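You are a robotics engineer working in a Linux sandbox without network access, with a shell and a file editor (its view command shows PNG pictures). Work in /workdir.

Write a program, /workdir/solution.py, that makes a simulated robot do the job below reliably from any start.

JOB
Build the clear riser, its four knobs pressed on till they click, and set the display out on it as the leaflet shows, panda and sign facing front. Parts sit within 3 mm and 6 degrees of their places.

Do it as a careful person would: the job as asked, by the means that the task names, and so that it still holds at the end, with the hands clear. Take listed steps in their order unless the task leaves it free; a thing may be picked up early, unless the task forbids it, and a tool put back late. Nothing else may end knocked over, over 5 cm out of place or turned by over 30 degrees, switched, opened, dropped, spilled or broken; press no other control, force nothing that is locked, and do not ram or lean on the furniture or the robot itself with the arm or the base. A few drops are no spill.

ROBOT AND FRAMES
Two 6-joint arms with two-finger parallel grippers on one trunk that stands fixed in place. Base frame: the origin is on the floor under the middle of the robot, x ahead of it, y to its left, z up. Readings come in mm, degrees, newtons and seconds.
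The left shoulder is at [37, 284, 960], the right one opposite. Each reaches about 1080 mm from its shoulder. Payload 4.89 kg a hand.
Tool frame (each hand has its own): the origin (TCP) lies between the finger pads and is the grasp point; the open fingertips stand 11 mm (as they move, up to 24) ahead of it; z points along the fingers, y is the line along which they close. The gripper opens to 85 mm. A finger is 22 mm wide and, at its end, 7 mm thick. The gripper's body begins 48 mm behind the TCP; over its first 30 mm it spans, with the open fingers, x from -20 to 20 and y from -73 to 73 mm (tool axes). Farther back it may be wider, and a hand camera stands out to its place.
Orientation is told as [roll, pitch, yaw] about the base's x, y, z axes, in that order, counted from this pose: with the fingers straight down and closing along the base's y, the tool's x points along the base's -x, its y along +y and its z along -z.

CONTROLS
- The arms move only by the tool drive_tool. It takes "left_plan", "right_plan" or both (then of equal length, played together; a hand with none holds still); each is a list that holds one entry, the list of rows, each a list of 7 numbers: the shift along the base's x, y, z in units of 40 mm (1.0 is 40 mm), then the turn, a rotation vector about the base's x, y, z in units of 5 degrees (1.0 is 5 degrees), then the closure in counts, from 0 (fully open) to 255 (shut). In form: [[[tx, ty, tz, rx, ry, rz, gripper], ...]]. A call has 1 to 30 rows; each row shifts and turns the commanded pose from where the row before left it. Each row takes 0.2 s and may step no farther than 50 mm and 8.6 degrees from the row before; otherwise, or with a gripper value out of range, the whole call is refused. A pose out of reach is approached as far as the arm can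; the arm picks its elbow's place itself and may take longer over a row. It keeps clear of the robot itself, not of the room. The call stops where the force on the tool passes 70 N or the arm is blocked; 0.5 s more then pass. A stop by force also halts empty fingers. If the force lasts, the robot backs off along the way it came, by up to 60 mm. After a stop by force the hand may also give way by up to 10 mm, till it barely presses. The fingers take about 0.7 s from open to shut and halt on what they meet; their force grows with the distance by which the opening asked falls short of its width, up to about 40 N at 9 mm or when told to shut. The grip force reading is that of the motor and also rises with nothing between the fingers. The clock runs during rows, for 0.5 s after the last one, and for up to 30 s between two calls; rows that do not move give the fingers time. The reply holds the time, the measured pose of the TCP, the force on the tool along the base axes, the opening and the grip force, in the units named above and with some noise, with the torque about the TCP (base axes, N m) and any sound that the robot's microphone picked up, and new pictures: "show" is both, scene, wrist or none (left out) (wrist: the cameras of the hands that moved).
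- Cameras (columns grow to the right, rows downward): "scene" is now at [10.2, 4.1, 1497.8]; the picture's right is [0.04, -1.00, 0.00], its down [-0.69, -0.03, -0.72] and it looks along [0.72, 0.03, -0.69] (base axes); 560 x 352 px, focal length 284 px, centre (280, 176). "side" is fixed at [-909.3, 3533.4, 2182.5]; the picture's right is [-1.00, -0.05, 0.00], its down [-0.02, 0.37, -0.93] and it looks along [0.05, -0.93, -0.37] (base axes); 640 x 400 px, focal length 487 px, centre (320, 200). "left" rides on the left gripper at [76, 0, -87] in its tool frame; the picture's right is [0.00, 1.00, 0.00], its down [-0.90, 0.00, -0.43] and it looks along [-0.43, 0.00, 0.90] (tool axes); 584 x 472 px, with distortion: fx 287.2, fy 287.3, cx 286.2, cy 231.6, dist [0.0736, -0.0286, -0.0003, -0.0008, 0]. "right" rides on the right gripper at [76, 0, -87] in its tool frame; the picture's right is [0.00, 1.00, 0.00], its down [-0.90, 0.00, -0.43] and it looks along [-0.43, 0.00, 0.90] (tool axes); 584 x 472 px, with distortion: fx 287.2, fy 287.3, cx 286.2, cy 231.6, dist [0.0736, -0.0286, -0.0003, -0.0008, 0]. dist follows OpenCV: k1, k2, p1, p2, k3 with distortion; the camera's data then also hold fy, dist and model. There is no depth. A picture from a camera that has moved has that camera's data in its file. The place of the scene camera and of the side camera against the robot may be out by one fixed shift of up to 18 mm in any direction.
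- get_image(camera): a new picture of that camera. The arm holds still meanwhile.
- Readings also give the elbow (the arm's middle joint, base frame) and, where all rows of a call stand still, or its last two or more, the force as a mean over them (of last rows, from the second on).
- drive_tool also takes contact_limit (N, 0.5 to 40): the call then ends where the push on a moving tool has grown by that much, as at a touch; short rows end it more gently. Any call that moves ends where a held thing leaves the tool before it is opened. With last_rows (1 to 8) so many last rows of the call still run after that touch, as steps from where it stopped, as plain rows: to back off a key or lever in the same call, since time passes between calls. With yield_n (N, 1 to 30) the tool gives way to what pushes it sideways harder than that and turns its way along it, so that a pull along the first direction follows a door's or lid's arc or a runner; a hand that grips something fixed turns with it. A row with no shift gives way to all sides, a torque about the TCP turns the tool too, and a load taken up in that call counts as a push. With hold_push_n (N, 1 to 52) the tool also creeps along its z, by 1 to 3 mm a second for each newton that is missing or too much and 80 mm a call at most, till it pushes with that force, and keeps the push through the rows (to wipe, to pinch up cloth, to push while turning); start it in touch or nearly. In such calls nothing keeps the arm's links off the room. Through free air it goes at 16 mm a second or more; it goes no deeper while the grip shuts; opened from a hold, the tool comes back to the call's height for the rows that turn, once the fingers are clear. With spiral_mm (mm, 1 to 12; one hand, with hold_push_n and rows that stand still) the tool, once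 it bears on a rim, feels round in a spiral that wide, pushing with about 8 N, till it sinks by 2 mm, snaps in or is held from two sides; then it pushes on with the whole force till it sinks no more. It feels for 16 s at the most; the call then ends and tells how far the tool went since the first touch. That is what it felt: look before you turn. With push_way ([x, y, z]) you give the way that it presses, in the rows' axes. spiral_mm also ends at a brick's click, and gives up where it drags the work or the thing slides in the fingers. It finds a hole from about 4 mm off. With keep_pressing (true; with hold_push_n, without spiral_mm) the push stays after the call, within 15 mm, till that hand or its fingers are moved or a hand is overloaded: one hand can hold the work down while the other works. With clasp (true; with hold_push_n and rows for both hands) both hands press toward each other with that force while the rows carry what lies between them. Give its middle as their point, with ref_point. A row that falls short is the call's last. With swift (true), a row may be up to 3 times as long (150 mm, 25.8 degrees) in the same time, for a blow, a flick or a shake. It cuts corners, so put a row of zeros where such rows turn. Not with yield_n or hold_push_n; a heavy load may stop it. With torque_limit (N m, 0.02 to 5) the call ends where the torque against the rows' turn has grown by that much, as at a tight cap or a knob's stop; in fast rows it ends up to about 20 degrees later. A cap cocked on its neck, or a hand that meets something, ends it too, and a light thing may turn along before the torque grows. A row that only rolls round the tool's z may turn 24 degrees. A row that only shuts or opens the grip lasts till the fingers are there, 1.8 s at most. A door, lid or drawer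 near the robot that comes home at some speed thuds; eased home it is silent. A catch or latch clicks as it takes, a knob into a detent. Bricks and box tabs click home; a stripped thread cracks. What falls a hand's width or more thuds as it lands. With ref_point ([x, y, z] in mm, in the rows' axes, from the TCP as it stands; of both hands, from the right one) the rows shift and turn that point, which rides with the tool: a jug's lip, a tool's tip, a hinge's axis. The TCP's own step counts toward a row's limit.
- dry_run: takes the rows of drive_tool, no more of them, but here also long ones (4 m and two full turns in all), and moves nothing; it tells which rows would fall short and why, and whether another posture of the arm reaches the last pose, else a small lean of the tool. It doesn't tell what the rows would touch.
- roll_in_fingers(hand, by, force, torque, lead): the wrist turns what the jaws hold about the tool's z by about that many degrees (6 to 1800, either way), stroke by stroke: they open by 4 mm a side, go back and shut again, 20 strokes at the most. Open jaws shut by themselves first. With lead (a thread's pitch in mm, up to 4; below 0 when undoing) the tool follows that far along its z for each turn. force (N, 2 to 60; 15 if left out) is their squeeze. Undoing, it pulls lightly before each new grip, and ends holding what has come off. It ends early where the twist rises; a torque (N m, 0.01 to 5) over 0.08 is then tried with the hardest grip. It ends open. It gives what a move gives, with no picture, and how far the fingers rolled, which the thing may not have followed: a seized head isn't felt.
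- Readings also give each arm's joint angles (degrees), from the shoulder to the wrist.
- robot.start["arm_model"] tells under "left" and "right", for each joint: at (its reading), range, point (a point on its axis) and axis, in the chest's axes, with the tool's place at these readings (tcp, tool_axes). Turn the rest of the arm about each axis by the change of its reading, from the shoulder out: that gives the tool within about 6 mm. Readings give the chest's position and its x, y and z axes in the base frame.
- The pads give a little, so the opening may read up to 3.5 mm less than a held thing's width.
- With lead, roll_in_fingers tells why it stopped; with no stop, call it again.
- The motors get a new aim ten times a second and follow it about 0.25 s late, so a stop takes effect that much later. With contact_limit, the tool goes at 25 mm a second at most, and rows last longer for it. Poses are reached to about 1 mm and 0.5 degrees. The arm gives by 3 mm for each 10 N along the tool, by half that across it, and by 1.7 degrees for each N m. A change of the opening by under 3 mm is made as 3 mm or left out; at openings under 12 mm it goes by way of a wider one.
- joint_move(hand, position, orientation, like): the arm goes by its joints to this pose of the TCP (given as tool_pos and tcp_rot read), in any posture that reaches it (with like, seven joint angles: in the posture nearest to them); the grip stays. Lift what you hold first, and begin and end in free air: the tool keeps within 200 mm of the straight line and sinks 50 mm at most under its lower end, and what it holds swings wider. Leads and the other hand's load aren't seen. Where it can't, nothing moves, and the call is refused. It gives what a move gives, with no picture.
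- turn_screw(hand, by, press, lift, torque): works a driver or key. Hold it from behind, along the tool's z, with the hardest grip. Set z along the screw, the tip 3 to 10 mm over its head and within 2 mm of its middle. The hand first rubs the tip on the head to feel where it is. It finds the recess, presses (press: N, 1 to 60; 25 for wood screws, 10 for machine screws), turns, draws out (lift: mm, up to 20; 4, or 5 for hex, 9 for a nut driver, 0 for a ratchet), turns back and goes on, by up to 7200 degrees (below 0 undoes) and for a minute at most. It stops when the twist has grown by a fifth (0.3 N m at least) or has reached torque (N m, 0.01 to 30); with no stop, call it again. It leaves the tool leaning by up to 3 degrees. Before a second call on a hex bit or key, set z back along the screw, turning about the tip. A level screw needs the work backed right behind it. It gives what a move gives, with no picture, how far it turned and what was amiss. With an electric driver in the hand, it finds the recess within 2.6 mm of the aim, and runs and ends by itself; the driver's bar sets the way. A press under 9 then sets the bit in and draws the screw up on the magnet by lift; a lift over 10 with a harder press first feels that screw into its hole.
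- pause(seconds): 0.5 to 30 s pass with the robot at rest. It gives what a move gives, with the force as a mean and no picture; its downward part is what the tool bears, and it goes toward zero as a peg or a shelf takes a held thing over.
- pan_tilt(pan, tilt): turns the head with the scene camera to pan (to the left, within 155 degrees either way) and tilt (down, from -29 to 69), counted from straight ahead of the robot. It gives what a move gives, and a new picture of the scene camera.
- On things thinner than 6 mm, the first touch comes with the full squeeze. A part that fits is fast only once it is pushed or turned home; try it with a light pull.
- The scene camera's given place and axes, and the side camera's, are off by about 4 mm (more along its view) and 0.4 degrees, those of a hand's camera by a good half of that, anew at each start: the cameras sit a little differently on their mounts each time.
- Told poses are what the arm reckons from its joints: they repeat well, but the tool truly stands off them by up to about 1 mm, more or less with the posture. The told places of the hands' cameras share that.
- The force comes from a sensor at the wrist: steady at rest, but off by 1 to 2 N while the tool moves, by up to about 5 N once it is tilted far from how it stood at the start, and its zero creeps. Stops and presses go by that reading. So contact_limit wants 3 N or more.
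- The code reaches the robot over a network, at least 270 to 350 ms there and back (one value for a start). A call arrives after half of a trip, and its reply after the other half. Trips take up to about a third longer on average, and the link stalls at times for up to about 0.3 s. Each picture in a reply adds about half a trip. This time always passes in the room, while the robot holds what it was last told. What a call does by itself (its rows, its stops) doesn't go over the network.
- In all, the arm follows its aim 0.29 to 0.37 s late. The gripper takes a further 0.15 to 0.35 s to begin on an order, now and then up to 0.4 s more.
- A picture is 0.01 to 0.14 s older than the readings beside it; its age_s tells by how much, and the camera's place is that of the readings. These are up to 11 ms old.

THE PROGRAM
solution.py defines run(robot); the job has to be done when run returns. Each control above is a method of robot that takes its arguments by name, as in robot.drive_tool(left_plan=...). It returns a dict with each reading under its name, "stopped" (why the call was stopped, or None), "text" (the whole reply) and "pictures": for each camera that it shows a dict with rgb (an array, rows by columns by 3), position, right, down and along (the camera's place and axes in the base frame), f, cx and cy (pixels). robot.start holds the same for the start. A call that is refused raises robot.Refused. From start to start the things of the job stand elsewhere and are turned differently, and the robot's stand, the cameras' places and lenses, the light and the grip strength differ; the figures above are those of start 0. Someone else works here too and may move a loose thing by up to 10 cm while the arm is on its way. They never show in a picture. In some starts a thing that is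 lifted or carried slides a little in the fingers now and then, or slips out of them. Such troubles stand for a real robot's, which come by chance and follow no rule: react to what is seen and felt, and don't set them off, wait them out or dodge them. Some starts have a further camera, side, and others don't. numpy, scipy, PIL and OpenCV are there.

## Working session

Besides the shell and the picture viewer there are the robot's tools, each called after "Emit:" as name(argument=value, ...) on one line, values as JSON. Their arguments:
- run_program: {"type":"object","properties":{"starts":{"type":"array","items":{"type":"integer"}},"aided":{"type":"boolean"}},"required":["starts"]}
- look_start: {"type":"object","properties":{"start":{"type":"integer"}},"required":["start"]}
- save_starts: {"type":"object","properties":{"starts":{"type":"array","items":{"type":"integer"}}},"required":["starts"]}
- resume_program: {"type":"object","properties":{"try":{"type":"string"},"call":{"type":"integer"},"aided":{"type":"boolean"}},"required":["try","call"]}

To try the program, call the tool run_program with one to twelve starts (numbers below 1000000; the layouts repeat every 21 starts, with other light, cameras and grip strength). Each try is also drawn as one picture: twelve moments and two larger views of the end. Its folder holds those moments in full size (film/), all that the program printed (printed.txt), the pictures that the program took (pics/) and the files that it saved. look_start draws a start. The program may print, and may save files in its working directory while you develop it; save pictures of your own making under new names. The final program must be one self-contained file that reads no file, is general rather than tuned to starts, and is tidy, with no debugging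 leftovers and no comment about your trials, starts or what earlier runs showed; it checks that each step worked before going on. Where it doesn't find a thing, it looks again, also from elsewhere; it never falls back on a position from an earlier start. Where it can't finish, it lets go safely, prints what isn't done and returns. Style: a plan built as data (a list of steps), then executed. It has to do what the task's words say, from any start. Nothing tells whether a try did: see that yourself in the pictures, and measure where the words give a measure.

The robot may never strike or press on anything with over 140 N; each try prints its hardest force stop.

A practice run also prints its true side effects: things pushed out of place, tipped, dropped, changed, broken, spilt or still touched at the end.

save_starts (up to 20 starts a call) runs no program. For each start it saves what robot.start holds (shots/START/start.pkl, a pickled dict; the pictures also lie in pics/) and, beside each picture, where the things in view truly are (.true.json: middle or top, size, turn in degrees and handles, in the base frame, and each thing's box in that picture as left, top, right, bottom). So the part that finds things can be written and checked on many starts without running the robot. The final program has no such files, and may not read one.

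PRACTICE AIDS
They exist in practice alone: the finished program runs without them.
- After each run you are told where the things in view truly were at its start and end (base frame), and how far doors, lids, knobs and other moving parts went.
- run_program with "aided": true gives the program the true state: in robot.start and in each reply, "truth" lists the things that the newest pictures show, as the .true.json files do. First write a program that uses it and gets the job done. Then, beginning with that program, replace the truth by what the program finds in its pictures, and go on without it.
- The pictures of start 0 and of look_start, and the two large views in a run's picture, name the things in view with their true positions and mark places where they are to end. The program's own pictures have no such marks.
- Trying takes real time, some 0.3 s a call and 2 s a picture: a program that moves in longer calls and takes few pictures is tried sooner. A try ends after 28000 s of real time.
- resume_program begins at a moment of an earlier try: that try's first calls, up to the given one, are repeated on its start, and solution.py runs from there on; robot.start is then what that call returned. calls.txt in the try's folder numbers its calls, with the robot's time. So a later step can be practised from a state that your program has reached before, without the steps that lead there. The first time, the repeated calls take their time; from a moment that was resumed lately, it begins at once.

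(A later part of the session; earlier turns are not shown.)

Emit:
run_program(starts=[8,11,12,15,17,19,23,27], aided=true)

```text
start 8: the program ran to its end; ended at 2678 s after 935 calls; force stops 0; side effects: none; picture: runs/023_start8/film.png
truly, at the start (base frame, mm): riser plinth middle [863.0, 41.0, 756.0], turned -91.0 degrees; riser post middle [970.0, 463.0, 801.0], turned -107.0 degrees; riser post middle [957.0, 417.0, 801.0], turned -107.0 degrees; riser post middle [943.0, 371.0, 801.0], turned -107.0 degrees; riser post middle [929.0, 325.0, 801.0], turned -107.0 degrees; clear riser deck middle [679.0, 57.0, 755.0], turned -89.0 degrees; small cocoa tub middle [898.0, -401.0, 784.0], turned 128.0 degrees; small cocoa tub middle [796.0, -337.0, 784.0], turned 56.0 degrees; panda ornament middle [684.0, -174.0, 780.0], turned 160.0 degrees; oblong sweet dish middle [903.0, -241.0, 750.0], turned -82.0 degrees; foil truffle middle [802.0, -417.0, 750.0], turned -132.0 degrees; foil truffle middle [651.0, -275.0, 750.0], turned -36.0 degrees; foil truffle middle [842.0, -480.0, 750.0], turned 173.0 degrees; roast sample tin middle [773.0, 341.0, 771.0], turned -169.0 degrees; roast sample tin middle [858.0, 456.0, 771.0], turned -63.0 degrees; roast sample tin middle [697.0, 459.0, 771.0], turned 175.0 degrees
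truly, at the end (base frame, mm): riser plinth middle [806.0, 49.0, 756.0], turned -90.0 degrees; riser post middle [803.0, -114.0, 803.0], turned -150.0 degrees; riser post middle [804.0, 212.0, 803.0], turned -120.0 degrees; riser post middle [879.0, -114.0, 803.0], turned -179.0 degrees; riser post middle [880.0, 212.0, 803.0], turned -105.0 degrees; clear riser deck middle [841.0, 48.0, 860.0], turned -90.0 degrees; small cocoa tub middle [840.0, 160.0, 894.0], turned 90.0 degrees; small cocoa tub middle [838.0, 92.0, 894.0], turned 90.0 degrees; panda ornament middle [838.0, 21.0, 890.0], turned -87.0 degrees; oblong sweet dish middle [839.0, -54.0, 860.0], turned -90.0 degrees; foil truffle middle [839.0, -54.0, 864.0], turned -107.0 degrees; foil truffle middle [867.0, -54.0, 864.0], turned 165.0 degrees; roast sample tin middle [746.0, 175.0, 777.0], turned -179.0 degrees; roast sample tin middle [748.0, 103.0, 777.0], turned -94.0 degrees; roast sample tin middle [746.0, 33.0, 777.0], turned 123.0 degrees; cocoa sign middle [746.0, -62.0, 790.0], turned -90.0 degrees
14 setbacks; ['lay truffle 3 in the dish: the fingers did not close on the truffle as they should; trying again']

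start 11: the program ran to its end; ended at 1811 s after 676 calls; force stops 0; side effects: rd panda on the floor; picture: runs/023_start11/film.png
truly, at the start (base frame, mm): riser plinth middle [902.0, 46.0, 756.0], turned -84.0 degrees; riser post middle [972.0, 455.0, 801.0], turned -107.0 degrees; riser post middle [958.0, 409.0, 801.0], turned -107.0 degrees; riser post middle [944.0, 363.0, 801.0], turned -107.0 degrees; riser post middle [931.0, 317.0, 801.0], turned -107.0 degrees; clear riser deck middle [683.0, 17.0, 755.0], turned -91.0 degrees; small cocoa tub middle [1014.0, -379.0, 784.0], turned 84.0 degrees; small cocoa tub middle [858.0, -399.0, 784.0], turned 72.0 degrees; panda ornament middle [641.0, -236.0, 780.0], turned 44.0 degrees; oblong sweet dish middle [828.0, -221.0, 750.0], turned 86.0 degrees; foil truffle middle [654.0, -432.0, 750.0], turned 106.0 degrees; foil truffle middle [907.0, -324.0, 750.0], turned 112.0 degrees; roast sample tin middle [652.0, 304.0, 771.0], turned -32.0 degrees; roast sample tin middle [776.0, 438.0, 771.0], turned -52.0 degrees; roast sample tin middle [778.0, 339.0, 771.0], turned 149.0 degrees; cocoa sign middle [713.0, -366.0, 776.0], turned -81.0 degrees
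truly, at the end (base frame, mm): riser plinth middle [804.0, 14.0, 756.0], turned -89.0 degrees; riser post middle [804.0, -149.0, 803.0], turned -40.0 degrees; riser post middle [798.0, 177.0, 803.0], turned -88.0 degrees; riser post middle [880.0, -147.0, 803.0], turned -161.0 degrees; clear riser deck middle [839.0, 15.0, 860.0], turned -89.0 degrees; small cocoa tub middle [835.0, 126.0, 894.0], turned 91.0 degrees; small cocoa tub middle [835.0, 58.0, 894.0], turned 91.0 degrees; panda ornament middle [1088.0, 740.0, 19.0], turned 82.0 degrees; oblong sweet dish middle [837.0, -88.0, 860.0], turned 91.0 degrees; roast sample tin middle [742.0, 138.0, 777.0], turned -45.0 degrees; roast sample tin middle [743.0, 68.0, 777.0], turned -82.0 degrees; roast sample tin middle [744.0, -3.0, 777.0], turned 49.0 degrees; cocoa sign middle [746.0, -98.0, 790.0], turned -89.0 degrees; riser knob middle [880.0, -147.0, 859.0], turned -154.0 degrees; riser knob middle [804.0, -148.0, 859.0], turned 156.0 degrees; sign rest middle [713.0, -366.0, 749.0], turned -81.0 degrees
11 setbacks; ["FAILED look the display over ValueError('min() iterable argument is empty')"]

start 12: the program ran to its end; ended at 1570 s after 598 calls; force stops 0; side effects: rd panda on the floor; picture: runs/023_start12/film.png
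truly, at the start (base frame, mm): riser plinth middle [899.0, 6.0, 756.0], turned -84.0 degrees; riser post middle [978.0, 448.0, 801.0], turned -117.0 degrees; riser post middle [956.0, 406.0, 801.0], turned -117.0 degrees; riser post middle [934.0, 363.0, 801.0], turned -117.0 degrees; riser post middle [912.0, 320.0, 801.0], turned -117.0 degrees; clear riser deck middle [684.0, 4.0, 755.0], turned -86.0 degrees; small cocoa tub middle [924.0, -241.0, 784.0], turned -80.0 degrees; small cocoa tub middle [745.0, -460.0, 784.0], turned 82.0 degrees; panda ornament middle [660.0, -250.0, 780.0], turned -177.0 degrees; oblong sweet dish middle [840.0, -370.0, 750.0], turned -171.0 degrees; foil truffle middle [1047.0, -221.0, 750.0], turned 85.0 degrees; foil truffle middle [622.0, -331.0, 750.0], turned 33.0 degrees; foil truffle middle [961.0, -365.0, 750.0], turned 94.0 degrees; roast sample tin middle [689.0, 517.0, 771.0], turned -92.0 degrees; roast sample tin middle [636.0, 395.0, 771.0], turned -30.0 degrees; roast sample tin middle [731.0, 243.0, 771.0], turned -105.0 degrees
truly, at the end (base frame, mm): riser plinth middle [804.0, 11.0, 756.0], turned -89.0 degrees; riser post middle [804.0, -152.0, 803.0], turned -164.0 degrees; riser post middle [799.0, 174.0, 803.0], turned -135.0 degrees; riser post middle [880.0, -151.0, 803.0], turned -149.0 degrees; riser post middle [875.0, 174.0, 803.0], turned -135.0 degrees; clear riser deck middle [839.0, 11.0, 860.0], turned -89.0 degrees; small cocoa tub middle [834.0, 123.0, 894.0], turned -89.0 degrees; small cocoa tub middle [835.0, 55.0, 894.0], turned 91.0 degrees; panda ornament middle [-194.0, -370.0, 22.0], turned 148.0 degrees; oblong sweet dish middle [838.0, -92.0, 860.0], turned -88.0 degrees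; roast sample tin middle [744.0, 135.0, 777.0], turned -106.0 degrees; roast sample tin middle [744.0, 65.0, 777.0], turned -63.0 degrees; roast sample tin middle [745.0, -6.0, 777.0], turned -149.0 degrees; cocoa sign middle [746.0, -101.0, 796.0], turned -89.0 degrees; riser knob middle [880.0, -151.0, 859.0], turned -95.0 degrees; riser knob middle [799.0, 174.0, 859.0], turned -118.0 degrees
7 setbacks; ["FAILED look the display over ValueError('min() iterable argument is empty')"]

start 15: the program ran to its end; ended at 1194 s after 426 calls; force stops 0; side effects: none; picture: runs/023_start15/film.png
truly, at the start (base frame, mm): riser plinth middle [875.0, 36.0, 756.0], turned -90.0 degrees; riser post middle [942.0, 480.0, 801.0], turned -76.0 degrees; riser post middle [954.0, 433.0, 801.0], turned -76.0 degrees; riser post middle [966.0, 387.0, 801.0], turned -76.0 degrees; riser post middle [977.0, 340.0, 801.0], turned -76.0 degrees; clear riser deck middle [687.0, 76.0, 755.0], turned -85.0 degrees; small cocoa tub middle [1053.0, -121.0, 784.0], turned -71.0 degrees; small cocoa tub middle [1010.0, -218.0, 784.0], turned -65.0 degrees; panda ornament middle [832.0, -387.0, 780.0], turned 15.0 degrees; oblong sweet dish middle [699.0, -214.0, 750.0], turned 146.0 degrees; foil truffle middle [911.0, -384.0, 750.0], turned 100.0 degrees; foil truffle middle [916.0, -305.0, 750.0], turned -106.0 degrees; foil truffle middle [710.0, -455.0, 750.0], turned -163.0 degrees; roast sample tin middle [985.0, 269.0, 771.0], turned 3.0 degrees; roast sample tin middle [721.0, 374.0, 771.0], turned -129.0 degrees; roast sample tin middle [732.0, 489.0, 771.0], turned 178.0 degrees
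truly, at the end (base frame, mm): riser plinth middle [804.0, 57.0, 756.0], turned -90.0 degrees; riser post middle [779.0, -168.0, 758.0], turned -2.0 degrees; riser post middle [802.0, 220.0, 803.0], turned -50.0 degrees; riser post middle [877.0, -106.0, 803.0], turned -138.0 degrees; riser post middle [878.0, 220.0, 803.0], turned -76.0 degrees; clear riser deck middle [622.0, 77.0, 755.0], turned -90.0 degrees; small cocoa tub middle [1053.0, -121.0, 784.0], turned -71.0 degrees; small cocoa tub middle [1010.0, -218.0, 784.0], turned -65.0 degrees; panda ornament middle [832.0, -387.0, 780.0], turned 15.0 degrees; oblong sweet dish middle [699.0, -214.0, 750.0], turned 146.0 degrees; foil truffle middle [911.0, -384.0, 750.0], turned 100.0 degrees; foil truffle middle [710.0, -455.0, 750.0], turned -163.0 degrees; roast sample tin middle [985.0, 269.0, 771.0], turned 3.0 degrees; roast sample tin middle [696.0, 311.0, 771.0], turned -132.0 degrees; roast sample tin middle [732.0, 489.0, 771.0], turned 178.0 degrees; cocoa sign middle [816.0, -245.0, 776.0], turned -92.0 degrees
3 setbacks; ["FAILED stand post 4 in the plinth Failure('the post is nowhere to be seen')"]

start 17: the program ran to its end; ended at 1682 s after 611 calls; force stops 0; side effects: rd tin medium on the floor; picture: runs/023_start17/film.png
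truly, at the start (base frame, mm): riser plinth middle [867.0, 47.0, 756.0], turned -90.0 degrees; riser post middle [972.0, 442.0, 801.0], turned -107.0 degrees; riser post middle [957.0, 396.0, 801.0], turned -107.0 degrees; riser post middle [943.0, 351.0, 801.0], turned -107.0 degrees; riser post middle [929.0, 305.0, 801.0], turned -107.0 degrees; clear riser deck middle [677.0, 39.0, 755.0], turned -91.0 degrees; small cocoa tub middle [1036.0, -65.0, 784.0], turned -69.0 degrees; small cocoa tub middle [1039.0, -158.0, 784.0], turned -139.0 degrees; panda ornament middle [703.0, -443.0, 780.0], turned -54.0 degrees; oblong sweet dish middle [857.0, -232.0, 750.0], turned -127.0 degrees; foil truffle middle [1008.0, -310.0, 750.0], turned -138.0 degrees; foil truffle middle [979.0, -374.0, 750.0], turned 77.0 degrees; foil truffle middle [700.0, -199.0, 750.0], turned -94.0 degrees; roast sample tin middle [679.0, 376.0, 771.0], turned 99.0 degrees; roast sample tin middle [743.0, 524.0, 771.0], turned -11.0 degrees; roast sample tin middle [686.0, 280.0, 771.0], turned 149.0 degrees
truly, at the end (base frame, mm): riser plinth middle [804.0, 39.0, 756.0], turned -90.0 degrees; riser post middle [802.0, -124.0, 803.0], turned -149.0 degrees; riser post middle [800.0, 202.0, 803.0], turned -119.0 degrees; riser post middle [878.0, -124.0, 803.0], turned -179.0 degrees; riser post middle [876.0, 203.0, 803.0], turned -138.0 degrees; clear riser deck middle [839.0, 39.0, 860.0], turned -89.0 degrees; small cocoa tub middle [1036.0, -65.0, 784.0], turned -69.0 degrees; small cocoa tub middle [836.0, 83.0, 894.0], turned -89.0 degrees; panda ornament middle [835.0, 11.0, 890.0], turned -90.0 degrees; oblong sweet dish middle [836.0, -64.0, 860.0], turned 91.0 degrees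; foil truffle middle [836.0, -63.0, 864.0], turned -123.0 degrees; foil truffle middle [807.0, -64.0, 864.0], turned 94.0 degrees; foil truffle middle [865.0, -63.0, 864.0], turned -94.0 degrees; roast sample tin middle [744.0, 163.0, 777.0], turned 85.0 degrees; roast sample tin middle [122.0, 415.0, 18.0], turned -105.0 degrees; roast sample tin middle [744.0, 23.0, 777.0], turned 134.0 degrees
10 setbacks; ["FAILED look the display over Failure('there is no way to get at the green tub')"]

start 19: the program ran to its end; ended at 4753 s after 1701 calls; force stops 0; side effects: none; picture: runs/023_start19/film.png
truly, at the start (base frame, mm): riser plinth middle [881.0, 56.0, 756.0], turned -83.0 degrees; riser post middle [920.0, 457.0, 801.0], turned -68.0 degrees; riser post middle [937.0, 412.0, 801.0], turned -68.0 degrees; riser post middle [955.0, 368.0, 801.0], turned -68.0 degrees; riser post middle [973.0, 323.0, 801.0], turned -68.0 degrees; clear riser deck middle [686.0, 14.0, 755.0], turned -89.0 degrees; small cocoa tub middle [961.0, -199.0, 784.0], turned -113.0 degrees; small cocoa tub middle [719.0, -431.0, 784.0], turned 135.0 degrees; panda ornament middle [941.0, -403.0, 780.0], turned 138.0 degrees; oblong sweet dish middle [784.0, -215.0, 750.0], turned -94.0 degrees; foil truffle middle [1028.0, -257.0, 750.0], turned 113.0 degrees; foil truffle middle [892.0, -232.0, 750.0], turned 153.0 degrees; foil truffle middle [963.0, -276.0, 750.0], turned 82.0 degrees; roast sample tin middle [771.0, 555.0, 771.0], turned 111.0 degrees; roast sample tin middle [731.0, 392.0, 771.0], turned -1.0 degrees; roast sample tin middle [667.0, 374.0, 771.0], turned 72.0 degrees
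truly, at the end (base frame, mm): riser plinth middle [804.0, 52.0, 756.0], turned -89.0 degrees; riser post middle [803.0, -113.0, 804.0], turned -102.0 degrees; riser post middle [798.0, 216.0, 804.0], turned -56.0 degrees; riser post middle [880.0, -111.0, 804.0], turned -132.0 degrees; riser post middle [874.0, 215.0, 804.0], turned -59.0 degrees; clear riser deck middle [840.0, 48.0, 868.0], turned -89.0 degrees; small cocoa tub middle [917.0, 321.0, 773.0], turned -73.0 degrees; small cocoa tub middle [719.0, -431.0, 784.0], turned 135.0 degrees; panda ornament middle [941.0, -403.0, 780.0], turned 138.0 degrees; oblong sweet dish middle [784.0, -215.0, 750.0], turned -94.0 degrees; foil truffle middle [892.0, -232.0, 750.0], turned 153.0 degrees; roast sample tin middle [743.0, 176.0, 777.0], turned 88.0 degrees; roast sample tin middle [744.0, 105.0, 777.0], turned -30.0 degrees; roast sample tin middle [745.0, 36.0, 777.0], turned 43.0 degrees; cocoa sign middle [717.0, -260.0, 770.0], turned -63.0 degrees; riser knob middle [880.0, -113.0, 860.0], turned 114.0 degrees
 _S.get('budget', 1100): raise RuntimeError('call budget')
                                         ^^^^^^^^^^^^^^^^^^^^^^^^^^^^^^^^^
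RuntimeError: call budget

41 setbacks; ['set the green tub on its mark: the fingers did not close on the green tub as they should; trying again']

start 23: the program ran to its end; ended at 830 s after 292 calls; force stops 0; side effects: none; picture: runs/023_start23/film.png
truly, at the start (base frame, mm): riser plinth middle [886.0, -51.0, 756.0], turned -95.0 degrees; riser post middle [924.0, 331.0, 801.0], turned -86.0 degrees; riser post middle [927.0, 283.0, 801.0], turned -86.0 degrees; riser post middle [930.0, 235.0, 801.0], turned -86.0 degrees; riser post middle [933.0, 187.0, 801.0], turned -86.0 degrees; clear riser deck middle [684.0, -63.0, 755.0], turned -95.0 degrees; small cocoa tub middle [868.0, -457.0, 784.0], turned 138.0 degrees; small cocoa tub middle [1133.0, -289.0, 784.0], turned 85.0 degrees; panda ornament middle [822.0, -323.0, 780.0], turned 153.0 degrees; oblong sweet dish middle [1026.0, -314.0, 750.0], turned 87.0 degrees; foil truffle middle [866.0, -547.0, 750.0], turned -105.0 degrees; foil truffle middle [662.0, -339.0, 750.0], turned 154.0 degrees; foil truffle middle [755.0, -348.0, 750.0], turned -39.0 degrees; roast sample tin middle [681.0, 217.0, 771.0], turned -125.0 degrees; roast sample tin middle [940.0, 420.0, 771.0], turned 119.0 degrees; roast sample tin middle [774.0, 209.0, 771.0], turned 160.0 degrees
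truly, at the end (base frame, mm): riser plinth middle [800.0, -31.0, 756.0], turned -90.0 degrees; riser post middle [924.0, 331.0, 801.0], turned -86.0 degrees; riser post middle [927.0, 283.0, 801.0], turned -86.0 degrees; riser post middle [930.0, 235.0, 801.0], turned -86.0 degrees; riser post middle [905.0, 153.0, 764.0], turned -94.0 degrees; clear riser deck middle [619.0, -63.0, 755.0], turned -90.0 degrees; small cocoa tub middle [868.0, -457.0, 784.0], turned 138.0 degrees; small cocoa tub middle [1133.0, -289.0, 784.0], turned 85.0 degrees; panda ornament middle [822.0, -323.0, 780.0], turned 153.0 degrees; oblong sweet dish middle [1026.0, -314.0, 750.0], turned 87.0 degrees; foil truffle middle [866.0, -547.0, 750.0], turned -105.0 degrees; foil truffle middle [662.0, -339.0, 750.0], turned 154.0 degrees; foil truffle middle [755.0, -348.0, 750.0], turned -39.0 degrees; roast sample tin middle [681.0, 217.0, 771.0], turned -125.0 degrees; roast sample tin middle [940.0, 420.0, 771.0], turned 119.0 degrees; roast sample tin middle [774.0, 209.0, 771.0], turned 160.0 degrees
1 setbacks; ["FAILED stand post 1 in the plinth Failure('the post is nowhere to be seen')"]

start 27: the program ran to its end; ended at 3314 s after 1170 calls; force stops 0; side effects: none; picture: runs/023_start27/film.png
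truly, at the start (base frame, mm): riser plinth middle [885.0, -33.0, 756.0], turned -87.0 degrees; riser post middle [930.0, 358.0, 801.0], turned -88.0 degrees; riser post middle [931.0, 310.0, 801.0], turned -88.0 degrees; riser post middle [933.0, 262.0, 801.0], turned -88.0 degrees; riser post middle [934.0, 214.0, 801.0], turned -88.0 degrees; clear riser deck middle [672.0, -51.0, 755.0], turned -89.0 degrees; small cocoa tub middle [841.0, -503.0, 784.0], turned 95.0 degrees; small cocoa tub middle [850.0, -406.0, 784.0], turned -45.0 degrees; panda ornament middle [813.0, -301.0, 780.0], turned -164.0 degrees; oblong sweet dish middle [958.0, -344.0, 750.0], turned -30.0 degrees; foil truffle middle [699.0, -500.0, 750.0], turned 53.0 degrees; foil truffle middle [731.0, -312.0, 750.0], turned -170.0 degrees; foil truffle middle [777.0, -383.0, 750.0], turned 49.0 degrees; roast sample tin middle [737.0, 444.0, 771.0], turned -21.0 degrees; roast sample tin middle [761.0, 272.0, 771.0], turned 4.0 degrees; roast sample tin middle [680.0, 369.0, 771.0], turned 160.0 degrees
truly, at the end (base frame, mm): riser plinth middle [805.0, -10.0, 756.0], turned -90.0 degrees; riser post middle [803.0, -172.0, 803.0], turned -120.0 degrees; riser post middle [802.0, 154.0, 803.0], turned -105.0 degrees; riser post middle [879.0, -172.0, 803.0], turned -151.0 degrees; riser post middle [878.0, 154.0, 803.0], turned -89.0 degrees; clear riser deck middle [840.0, -10.0, 860.0], turned -90.0 degrees; small cocoa tub middle [838.0, 102.0, 894.0], turned 90.0 degrees; small cocoa tub middle [838.0, 32.0, 894.0], turned -89.0 degrees; panda ornament middle [837.0, -38.0, 890.0], turned -90.0 degrees; oblong sweet dish middle [838.0, -112.0, 860.0], turned -89.0 degrees;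 foil truffle middle [733.0, -268.0, 750.0], turned -164.0 degrees; foil truffle middle [838.0, -112.0, 864.0], turned 67.0 degrees; roast sample tin middle [745.0, 116.0, 777.0], turned -100.0 degrees; roast sample tin middle [745.0, 46.0, 777.0], turned -10.0 degrees; roast sample tin middle [746.0, -24.0, 777.0], turned 122.0 degrees; cocoa sign middle [745.0, -120.0, 790.0], turned -90.0 degrees
43 setbacks; ["FAILED look the display over ValueError('min() iterable argument is empty')"]
```

```bash
cd /workdir && python fr.py 023 | cut -c1-330
```

```text
== 023_start11
  229 DROP post !post does not go down into its placex2 !rack≠was id(upright/None e99) !post≠put id(lying0/90) mv
  586 !met post mv
  659 DROP sign mv
  802 DROP blue tin id(lying0/89) mv id(upright/0) mv
  957 DROP deck mv
  1043 DROP knob id(upright/0 e101) mv
  1503 DROP panda !FAILED set the panda on its mark Failure('the panda is nowhere to be seen')
  FAILED look the display over ValueError('min() iterable argument is empty')
  ror: min() iterable argument is empty
  END cpu 107 calls 675 pics 180
  GRADE BAD post far y0 t0; knob unseen; knob unseen; knob unseen; knob unseen; BAD panda far y171 t101; truffle [-1.6, -1.0, 0.2] y0 t0; truffle [-1.2, -2.0, 0.2] y0 t0
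== 023_start12
  343 DROP sign mv
  453 DROP orange tin id-nox3 id(upright/0) mv
  650 DROP blue tin id(upright/0) mv
  1052 !noclose green tub id(upright/0) mv
  1180 DROP dish id(upright/0) mv
  1269 DROP panda !FAILED set the panda on its mark Failure('the panda is nowhere to be seen')
  FAILED look the display over ValueError('min() iterable argument is empty')
  ror: min() iterable argument is empty
  END cpu 96 calls 597 pics 175
  GRADE knob unseen; knob unseen; knob unseen; knob unseen; sign unseen; BAD panda far y-123 t96; truffle [-1.7, -2.3, 0.2] y0 t0; truffle [1.5, -1.3, 0.2] y0 t0
== 023_start15
  284 DROP post id(lying0/90) mv
  411 DROP post id(lying0/90) mv id-no !post≠put id-nox17 !FAILED stand post 4 in the plinth Failure('the post is nowhere to be seen')
  END cpu 87 calls 425 pics 153
  GRADE BAD post far y0 t0; BAD tin far y0 t0; BAD tin far y0 t0; BAD tin far y0 t0; BAD knob far y0 t0; BAD knob far y0 t0; BAD knob far y0 t0; BAD knob far y0 t0; BAD sign far y-2 t0; BAD deck far y0 t0; BAD tub far y19 t0; BAD tub far y19 t0; BAD panda far y1
== 023_start17
  194 DROP post mv
  458 DROP orange tin !FAILED set the orange tin in its socket Failure('the orange tin is nowhere to be seen')
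  753 DROP knob id(upright/None e99) mv
  1078 !noclose red tub id(upright/0) mv !noclose red tub id(upright/0) mv !noclose red tub id(upright/0) mv id(upright/0) !FAILED set the green tub on its mark Failure('there is no way to get at the green tub')
  1404 DROP dish id(upright/0) mv
  1491 DROP panda id(upright/0) mv
  1662 !FAILED look the display over Failure('there is no way to get at the green tub')
  END cpu 183 calls 610 pics 179
  GRADE BAD tin far y0 t0; knob unseen; knob unseen; knob unseen; knob unseen; sign unseen; BAD tub far y1 t0
== 023_start19
  330 DROP sign id-nox9 !FAILED stand the sign in its slot Failure('the sign is nowhere to be seen')
  771 DROP yellow tin id(lying0/89) mv id(upright/0) mv
  1035 DROP knob id(upsidedo/180) mv id(lying0/90) mv 1179 DROP knob id-nox4 id(upright/None e99) mv …28… mv !knob does not go down into its place !FAILED set knob 1 on its post Failure('too many attempts') id(upsidedo/None e99)
  2832 !knob does not go down into its placex2 id(upright/None e99) mv !knob does not go down into its placex2 id(upright/None e99) mv !knob does not go down into its placex2 id(upright/None e99) …23… mv !knob does not go down into its placex2 !FAILED set knob 3 on its post Failure('too many attempts') id(upright/None e99)
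  4240 !knob does not go down into its place
  FAILED press knob 1 till it clicks KeyError(('knob', (-163, 73.5, 111.4)))
  r: ('knob', (-163, 73.5, 111.4))
  FAILED press knob 3 till it clicks KeyError(('knob', (-163, -2.5, 111.4)))
  r: ('knob', (-163, -2.5, 111.4))
  _S['n'] > _S.get('budget', 1100): raise RuntimeError('call budget')
  Error: call budget
  4357 !deck≠was mv !noclose green tub id-nox7
  END cpu 346 calls 1701 pics 441
  GRADE post [-1.7, -1.0, 1.0] y0 t1; post [1.3, -0.8, 1.0] y0 t1; knob unseen; knob unseen; knob unseen; knob unseen; sign unseen; BAD deck [3.9, 0.5, 8.0] y0 t3; BAD tub far y16 t75; BAD tub far y16 t75; BAD panda far y-133 t0; BAD dish far y-5 t0; BAD truffle
== 023_start23
  197 DROP post id-nox15 !FAILED stand post 1 in the plinth Failure('the post is nowhere to be seen')
  END cpu 67 calls 291 pics 118
  GRADE BAD post far y0 t68; BAD post far y0 t68; BAD post far y0 t68; BAD post far y0 t68; BAD tin far y0 t0; BAD tin far y0 t0; BAD tin far y0 t0; knob unseen; knob unseen; knob unseen; knob unseen; BAD sign far y-13 t0; BAD deck far y0 t0; BAD tub far y-5 t0;
== 023_start27
  374 DROP sign mv !sign≠put id-nox5 id(lying270/90 e6) mv id(lying270/90) mv !met sign …10… mv !met sign id(lying270/90) mv
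  1040 DROP yellow tin id(lying0/89) mv id(upright/0) mv
  1317 DROP knob id(lying0/None e99) !FAILED set knob 1 on its post Failure('there is no way to get at the knob')
  1402 !FAILED set knob 2 on its post Failure('there is no way to get at the knob')
  1445 DROP knob id(lying0/None e99) mv id(upright/None e99) mv
  1582 !FAILED set knob 4 on its post Failure('there is no way to get at the knob')
  FAILED press knob 1 till it clicks KeyError(('knob', (-163, 73.5, 111.4)))
  r: ('knob', (-163, 73.5, 111.4))
  FAILED press knob 2 till it clicks KeyError(('knob', (163, 73.5, 111.4)))
  r: ('knob', (163, 73.5, 111.4))
  FAILED press knob 4 till it clicks KeyError(('knob', (163, -2.5, 111.4)))
  r: ('knob', (163, -2.5, 111.4))
  1669 !noclose green tub id(upright/0) mv
  1866 !truffle≠was id(upright/0) mv !met truffle id(upright/0) mv !met truffle id(upright/0) …47… id(upright/0) mv !met truffle !FAILED lay truffle 1 in the dish Failure('too many attempts')
  2948 DROP truffle id(onitshe/171) mv !noclose truffle id(onitshe/173) mv !noclose truffle id(onitshe/172) mv …4… id(lying0/96) mv id(upright/0) mv
  FAILED look the display over ValueError('min() iterable argument is empty')
  ror: min() iterable argument is empty
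  END cpu 423 calls 1169 pics 407
  GRADE knob unseen; knob unseen; knob unseen; knob unseen; sign unseen; tub [2.1, 0.5, 0.0] y1 t0; BAD truffle far y0 t0
== 023_start8
  367 DROP sign mv
  513 DROP blue tin id(upright/0) mv
  695 DROP knob id(lying0/None e99) mv id(upright/None e99) mv !knob OUT id(lying0/None e99) mv !met knob …5… id(lying0/None e99) mv id(upright/None e99) mv
  1196 DROP knob id(upsidedo/None e99) mv id(lying0/None e99) mv id(upright/None e99) mv !knob OUT id(lying0/None e99) mv id(upright/None e99) mv
  1687 DROP green tub id(lying0/89) mv id(upright/0) mv
  1879 DROP dish id(upright/0) mv
  1979 DROP panda id(lying90/100) mv id(upright/0) mv
  2282 !truffle≠was id(upright/0) mv 2339 DROP truffle id(lying0/96) mv id(lying0/96) mv …4… id(lying0/96) mv id(upright/0) mv
  END cpu 279 calls 934 pics 274
  GRADE tin [1.0, 1.6, 0.2] y0 t0; knob unseen; knob unseen; knob unseen; knob unseen; sign unseen; panda [-0.3, -0.6, 0.0] y3 t0
```

```bash
cd /workdir && cat lg.sh; for s in 17 12 27; do echo "== $s"; awk '/STEP set the green tub/{f=1} /STEP set the (red tub|dish)/{f=0} f' runs/023_start$s/log.txt | grep -vE "look p|discover" | sed -E 's/ +/ /g' | cut -c1-200 | grep -B6 -A1 "PRINT" | head -$([ $s = 17 ] && echo 26 || echo 9); done
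```

```text
#!/bin/bash
# lg.sh run 'from regex' nlines [all]
f=/workdir/runs/$1/log.txt
if [ -z "$4" ]; then sed -n "/$2/,\$p" $f | grep -v '  #' | head -$3 | cut -c1-190; else sed -n "/$2/,\$p" $f | head -$3 | cut -c1-230; fi | sed 's/  */ /g; s/^ //'
== 17
1065.8 confirm red tub True n 132 share 0.98 like 0.16 [1039.1 -157.8 740. ] 41.0 err [ 0.1 0.2 -0. ] yaw 0.0 tilt 0.0/0
1067.8 #402 r 2 d [-0.4 -1.1 0. ] g 73 -> [1037.5, -159.7, 878.6] F [0.6, -0.5, 0.1] w 61.0 0.0 
1071.9 #403 r 16 d [ -0.4 0.1 -74.2] g 73 {'contact_limit': 6} -> [1037.7, -159.9, 805.1] F [0.5, -0.5, 0.4] w 61.0 0.0 
1074.1 #404 r 4 d [0. 0. 0.] g 135 -> [1037.6, -159.9, 805.1] F [0.8, -0.1, 0.2] w 50.3 39.6 
1076.2 #405 r 4 d [0. 0. 0.] g 73 -> [1037.6, -159.9, 805.2] F [0.8, -0.2, 0.4] w 61.0 0.0 
1078.3 #406 r 5 d [ 0. 0. 69.6] g 73 -> [1037.6, -159.8, 874.9] F [0.9, -0.4, -0.8] w 61.0 0.1 
1078.3 PRINT set the green tub on its mark: the fingers did not close on the red tub as they should; trying again
1080.3 #407 r 5 d [-0.5 -0. 35.1] g 73 -> [1036.6, -159.7, 909.8] F [1.0, -0.7, -0.5] w 61.0 0.0 
--
1140.0 confirm red tub True n 129 share 0.93 like 0.11 [1039.3 -158.4 740. ] 41.5 err [ 0.3 0.6 -0. ] yaw 0.5 tilt 0.0/0
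1142.0 #425 r 2 d [0.8 1.1 0. ] g 73 -> [1037.4, -160.2, 874.6] F [0.5, -0.3, -0.6] w 61.0 0.2 
1146.1 #426 r 16 d [ -0.1 0. -70.2] g 73 {'contact_limit': 6} -> [1037.0, -160.2, 804.1] F [1.1, 0.2, 0.5] w 61.0 0.0 
1148.4 #427 r 4 d [0. 0. 0.] g 135 -> [1036.9, -160.3, 804.1] F [1.0, 0.2, 0.3] w 50.7 39.2 
1150.6 #428 r 4 d [0. 0. 0.] g 73 -> [1036.9, -160.3, 804.1] F [1.4, 0.4, 0.2] w 60.7 0.0 
1152.7 #429 r 5 d [ 0. 0. 70.6] g 73 -> [1036.9, -160.1, 875.0] F [1.3, 0.0, -1.3] w 60.7 0.1 
1152.7 PRINT set the green tub on its mark: the fingers did not close on the red tub as they should; trying again
1154.8 #430 r 5 d [ 0. 0. 35.] g 73 -> [1037.5, -160.0, 910.1] F [1.1, -0.1, -0.4] w 60.7 0.1 
--
1214.3 confirm red tub True n 134 share 0.97 like 0.08 [1039.2 -157.9 740. ] 41.5 err [ 0.2 1.1 -0. ] yaw -0.5 tilt 0.0/0
1216.3 #448 r 2 d [-0.1 -0.2 0. ] g 73 -> [1037.3, -159.7, 874.7] F [0.5, 0.0, -0.3] w 61.0 0.0 
1220.5 #449 r 16 d [ -0.1 -0.1 -70.3] g 73 {'contact_limit': 6} -> [1037.0, -160.0, 803.9] F [0.9, -0.2, 0.1] w 61.0 0.1 
1222.6 #450 r 4 d [0. 0. 0.] g 135 -> [1037.2, -159.8, 804.5] F [1.4, 0.3, 0.4] w 50.7 39.2 
1224.7 #451 r 4 d [0. 0. 0.] g 73 -> [1037.1, -159.8, 804.3] F [1.0, -0.1, -0.1] w 60.3 0.0 
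1226.8 #452 r 5 d [ 0. 0. 70.7] g 73 -> [1037.2, -160.1, 875.0] F [0.7, -0.2, -0.9] w 60.3 0.0 
1226.8 PRINT set the green tub on its mark: the fingers did not close on the red tub as they should; trying again
1229.0 #453 r 5 d [-0.5 -0. 35. ] g 73 -> [1036.3, -159.8, 909.7] F [0.8, 0.5, -0.9] w 60.3 0.1 
== 12
1039.3 confirm green tub True n 141 share 0.93 like 0.23 [ 923.3 -240.8 740. ] 100.0 err [-0.7 0.2 -0. ] yaw 0.0 tilt 0.0/0
1041.4 #399 r 2 d [ 1.7 -0.1 0. ] g 73 -> [923.9, -242.9, 879.9] F [0.0, 0.7, -2.1] w 60.8 0.2 
1045.7 #400 r 17 d [ -0.2 0.1 -75.5] g 73 {'contact_limit': 6} -> [924.0, -242.6, 804.7] F [0.0, 0.4, -1.3] w 60.8 0.1 
1047.9 #401 r 4 d [0. 0. 0.] g 135 -> [924.0, -242.6, 805.0] F [-0.3, 0.6, -0.7] w 50.4 41.9 
1050.1 #402 r 4 d [0. 0. 0.] g 73 -> [924.0, -242.6, 805.0] F [0.3, 0.3, -1.4] w 60.8 0.0 
1052.3 #403 r 5 d [ 0. 0. 69.7] g 73 -> [924.4, -242.9, 874.0] F [0.1, 0.5, -2.0] w 60.8 0.0 
1052.3 PRINT set the green tub on its mark: the fingers did not close on the green tub as they should; trying again
1054.4 #404 r 5 d [ 0. 0. 36.] g 73 -> [924.5, -242.8, 910.5] F [-0.1, 0.3, -1.5] w 60.8 0.0 
== 27
1656.0 confirm green tub True n 145 share 0.93 like 0.42 [ 841.1 -502.6 740. ] 95.5 err [ 0.1 0.4 -0. ] yaw 0.5 tilt 0.0/0
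1658.1 #594 r 2 d [-0.2 -1.1 0. ] g 73 -> [841.3, -504.6, 880.0] F [1.4, 1.1, -0.9] w 60.5 0.1 
1662.6 #595 r 17 d [ 0. -0. -75.6] g 73 {'contact_limit': 6} -> [841.0, -504.5, 804.4] F [1.5, 1.3, -0.5] w 60.5 0.1 
1664.8 #596 r 4 d [0. 0. 0.] g 135 -> [841.1, -504.6, 804.5] F [1.5, 1.5, -0.4] w 49.9 33.2 
1667.0 #597 r 4 d [0. 0. 0.] g 73 -> [841.1, -504.6, 804.5] F [1.7, 1.2, -0.5] w 60.8 0.1 
1669.2 #598 r 5 d [ 0. 0. 70.2] g 73 -> [841.1, -504.5, 875.2] F [1.7, 0.9, -1.0] w 60.8 0.0 
1669.2 PRINT set the green tub on its mark: the fingers did not close on the green tub as they should; trying again
1671.3 #599 r 5 d [ 0. 0. 34.8] g 73 -> [840.7, -504.7, 909.5] F [1.2, 0.9, -1.3] w 60.8 0.1 
```

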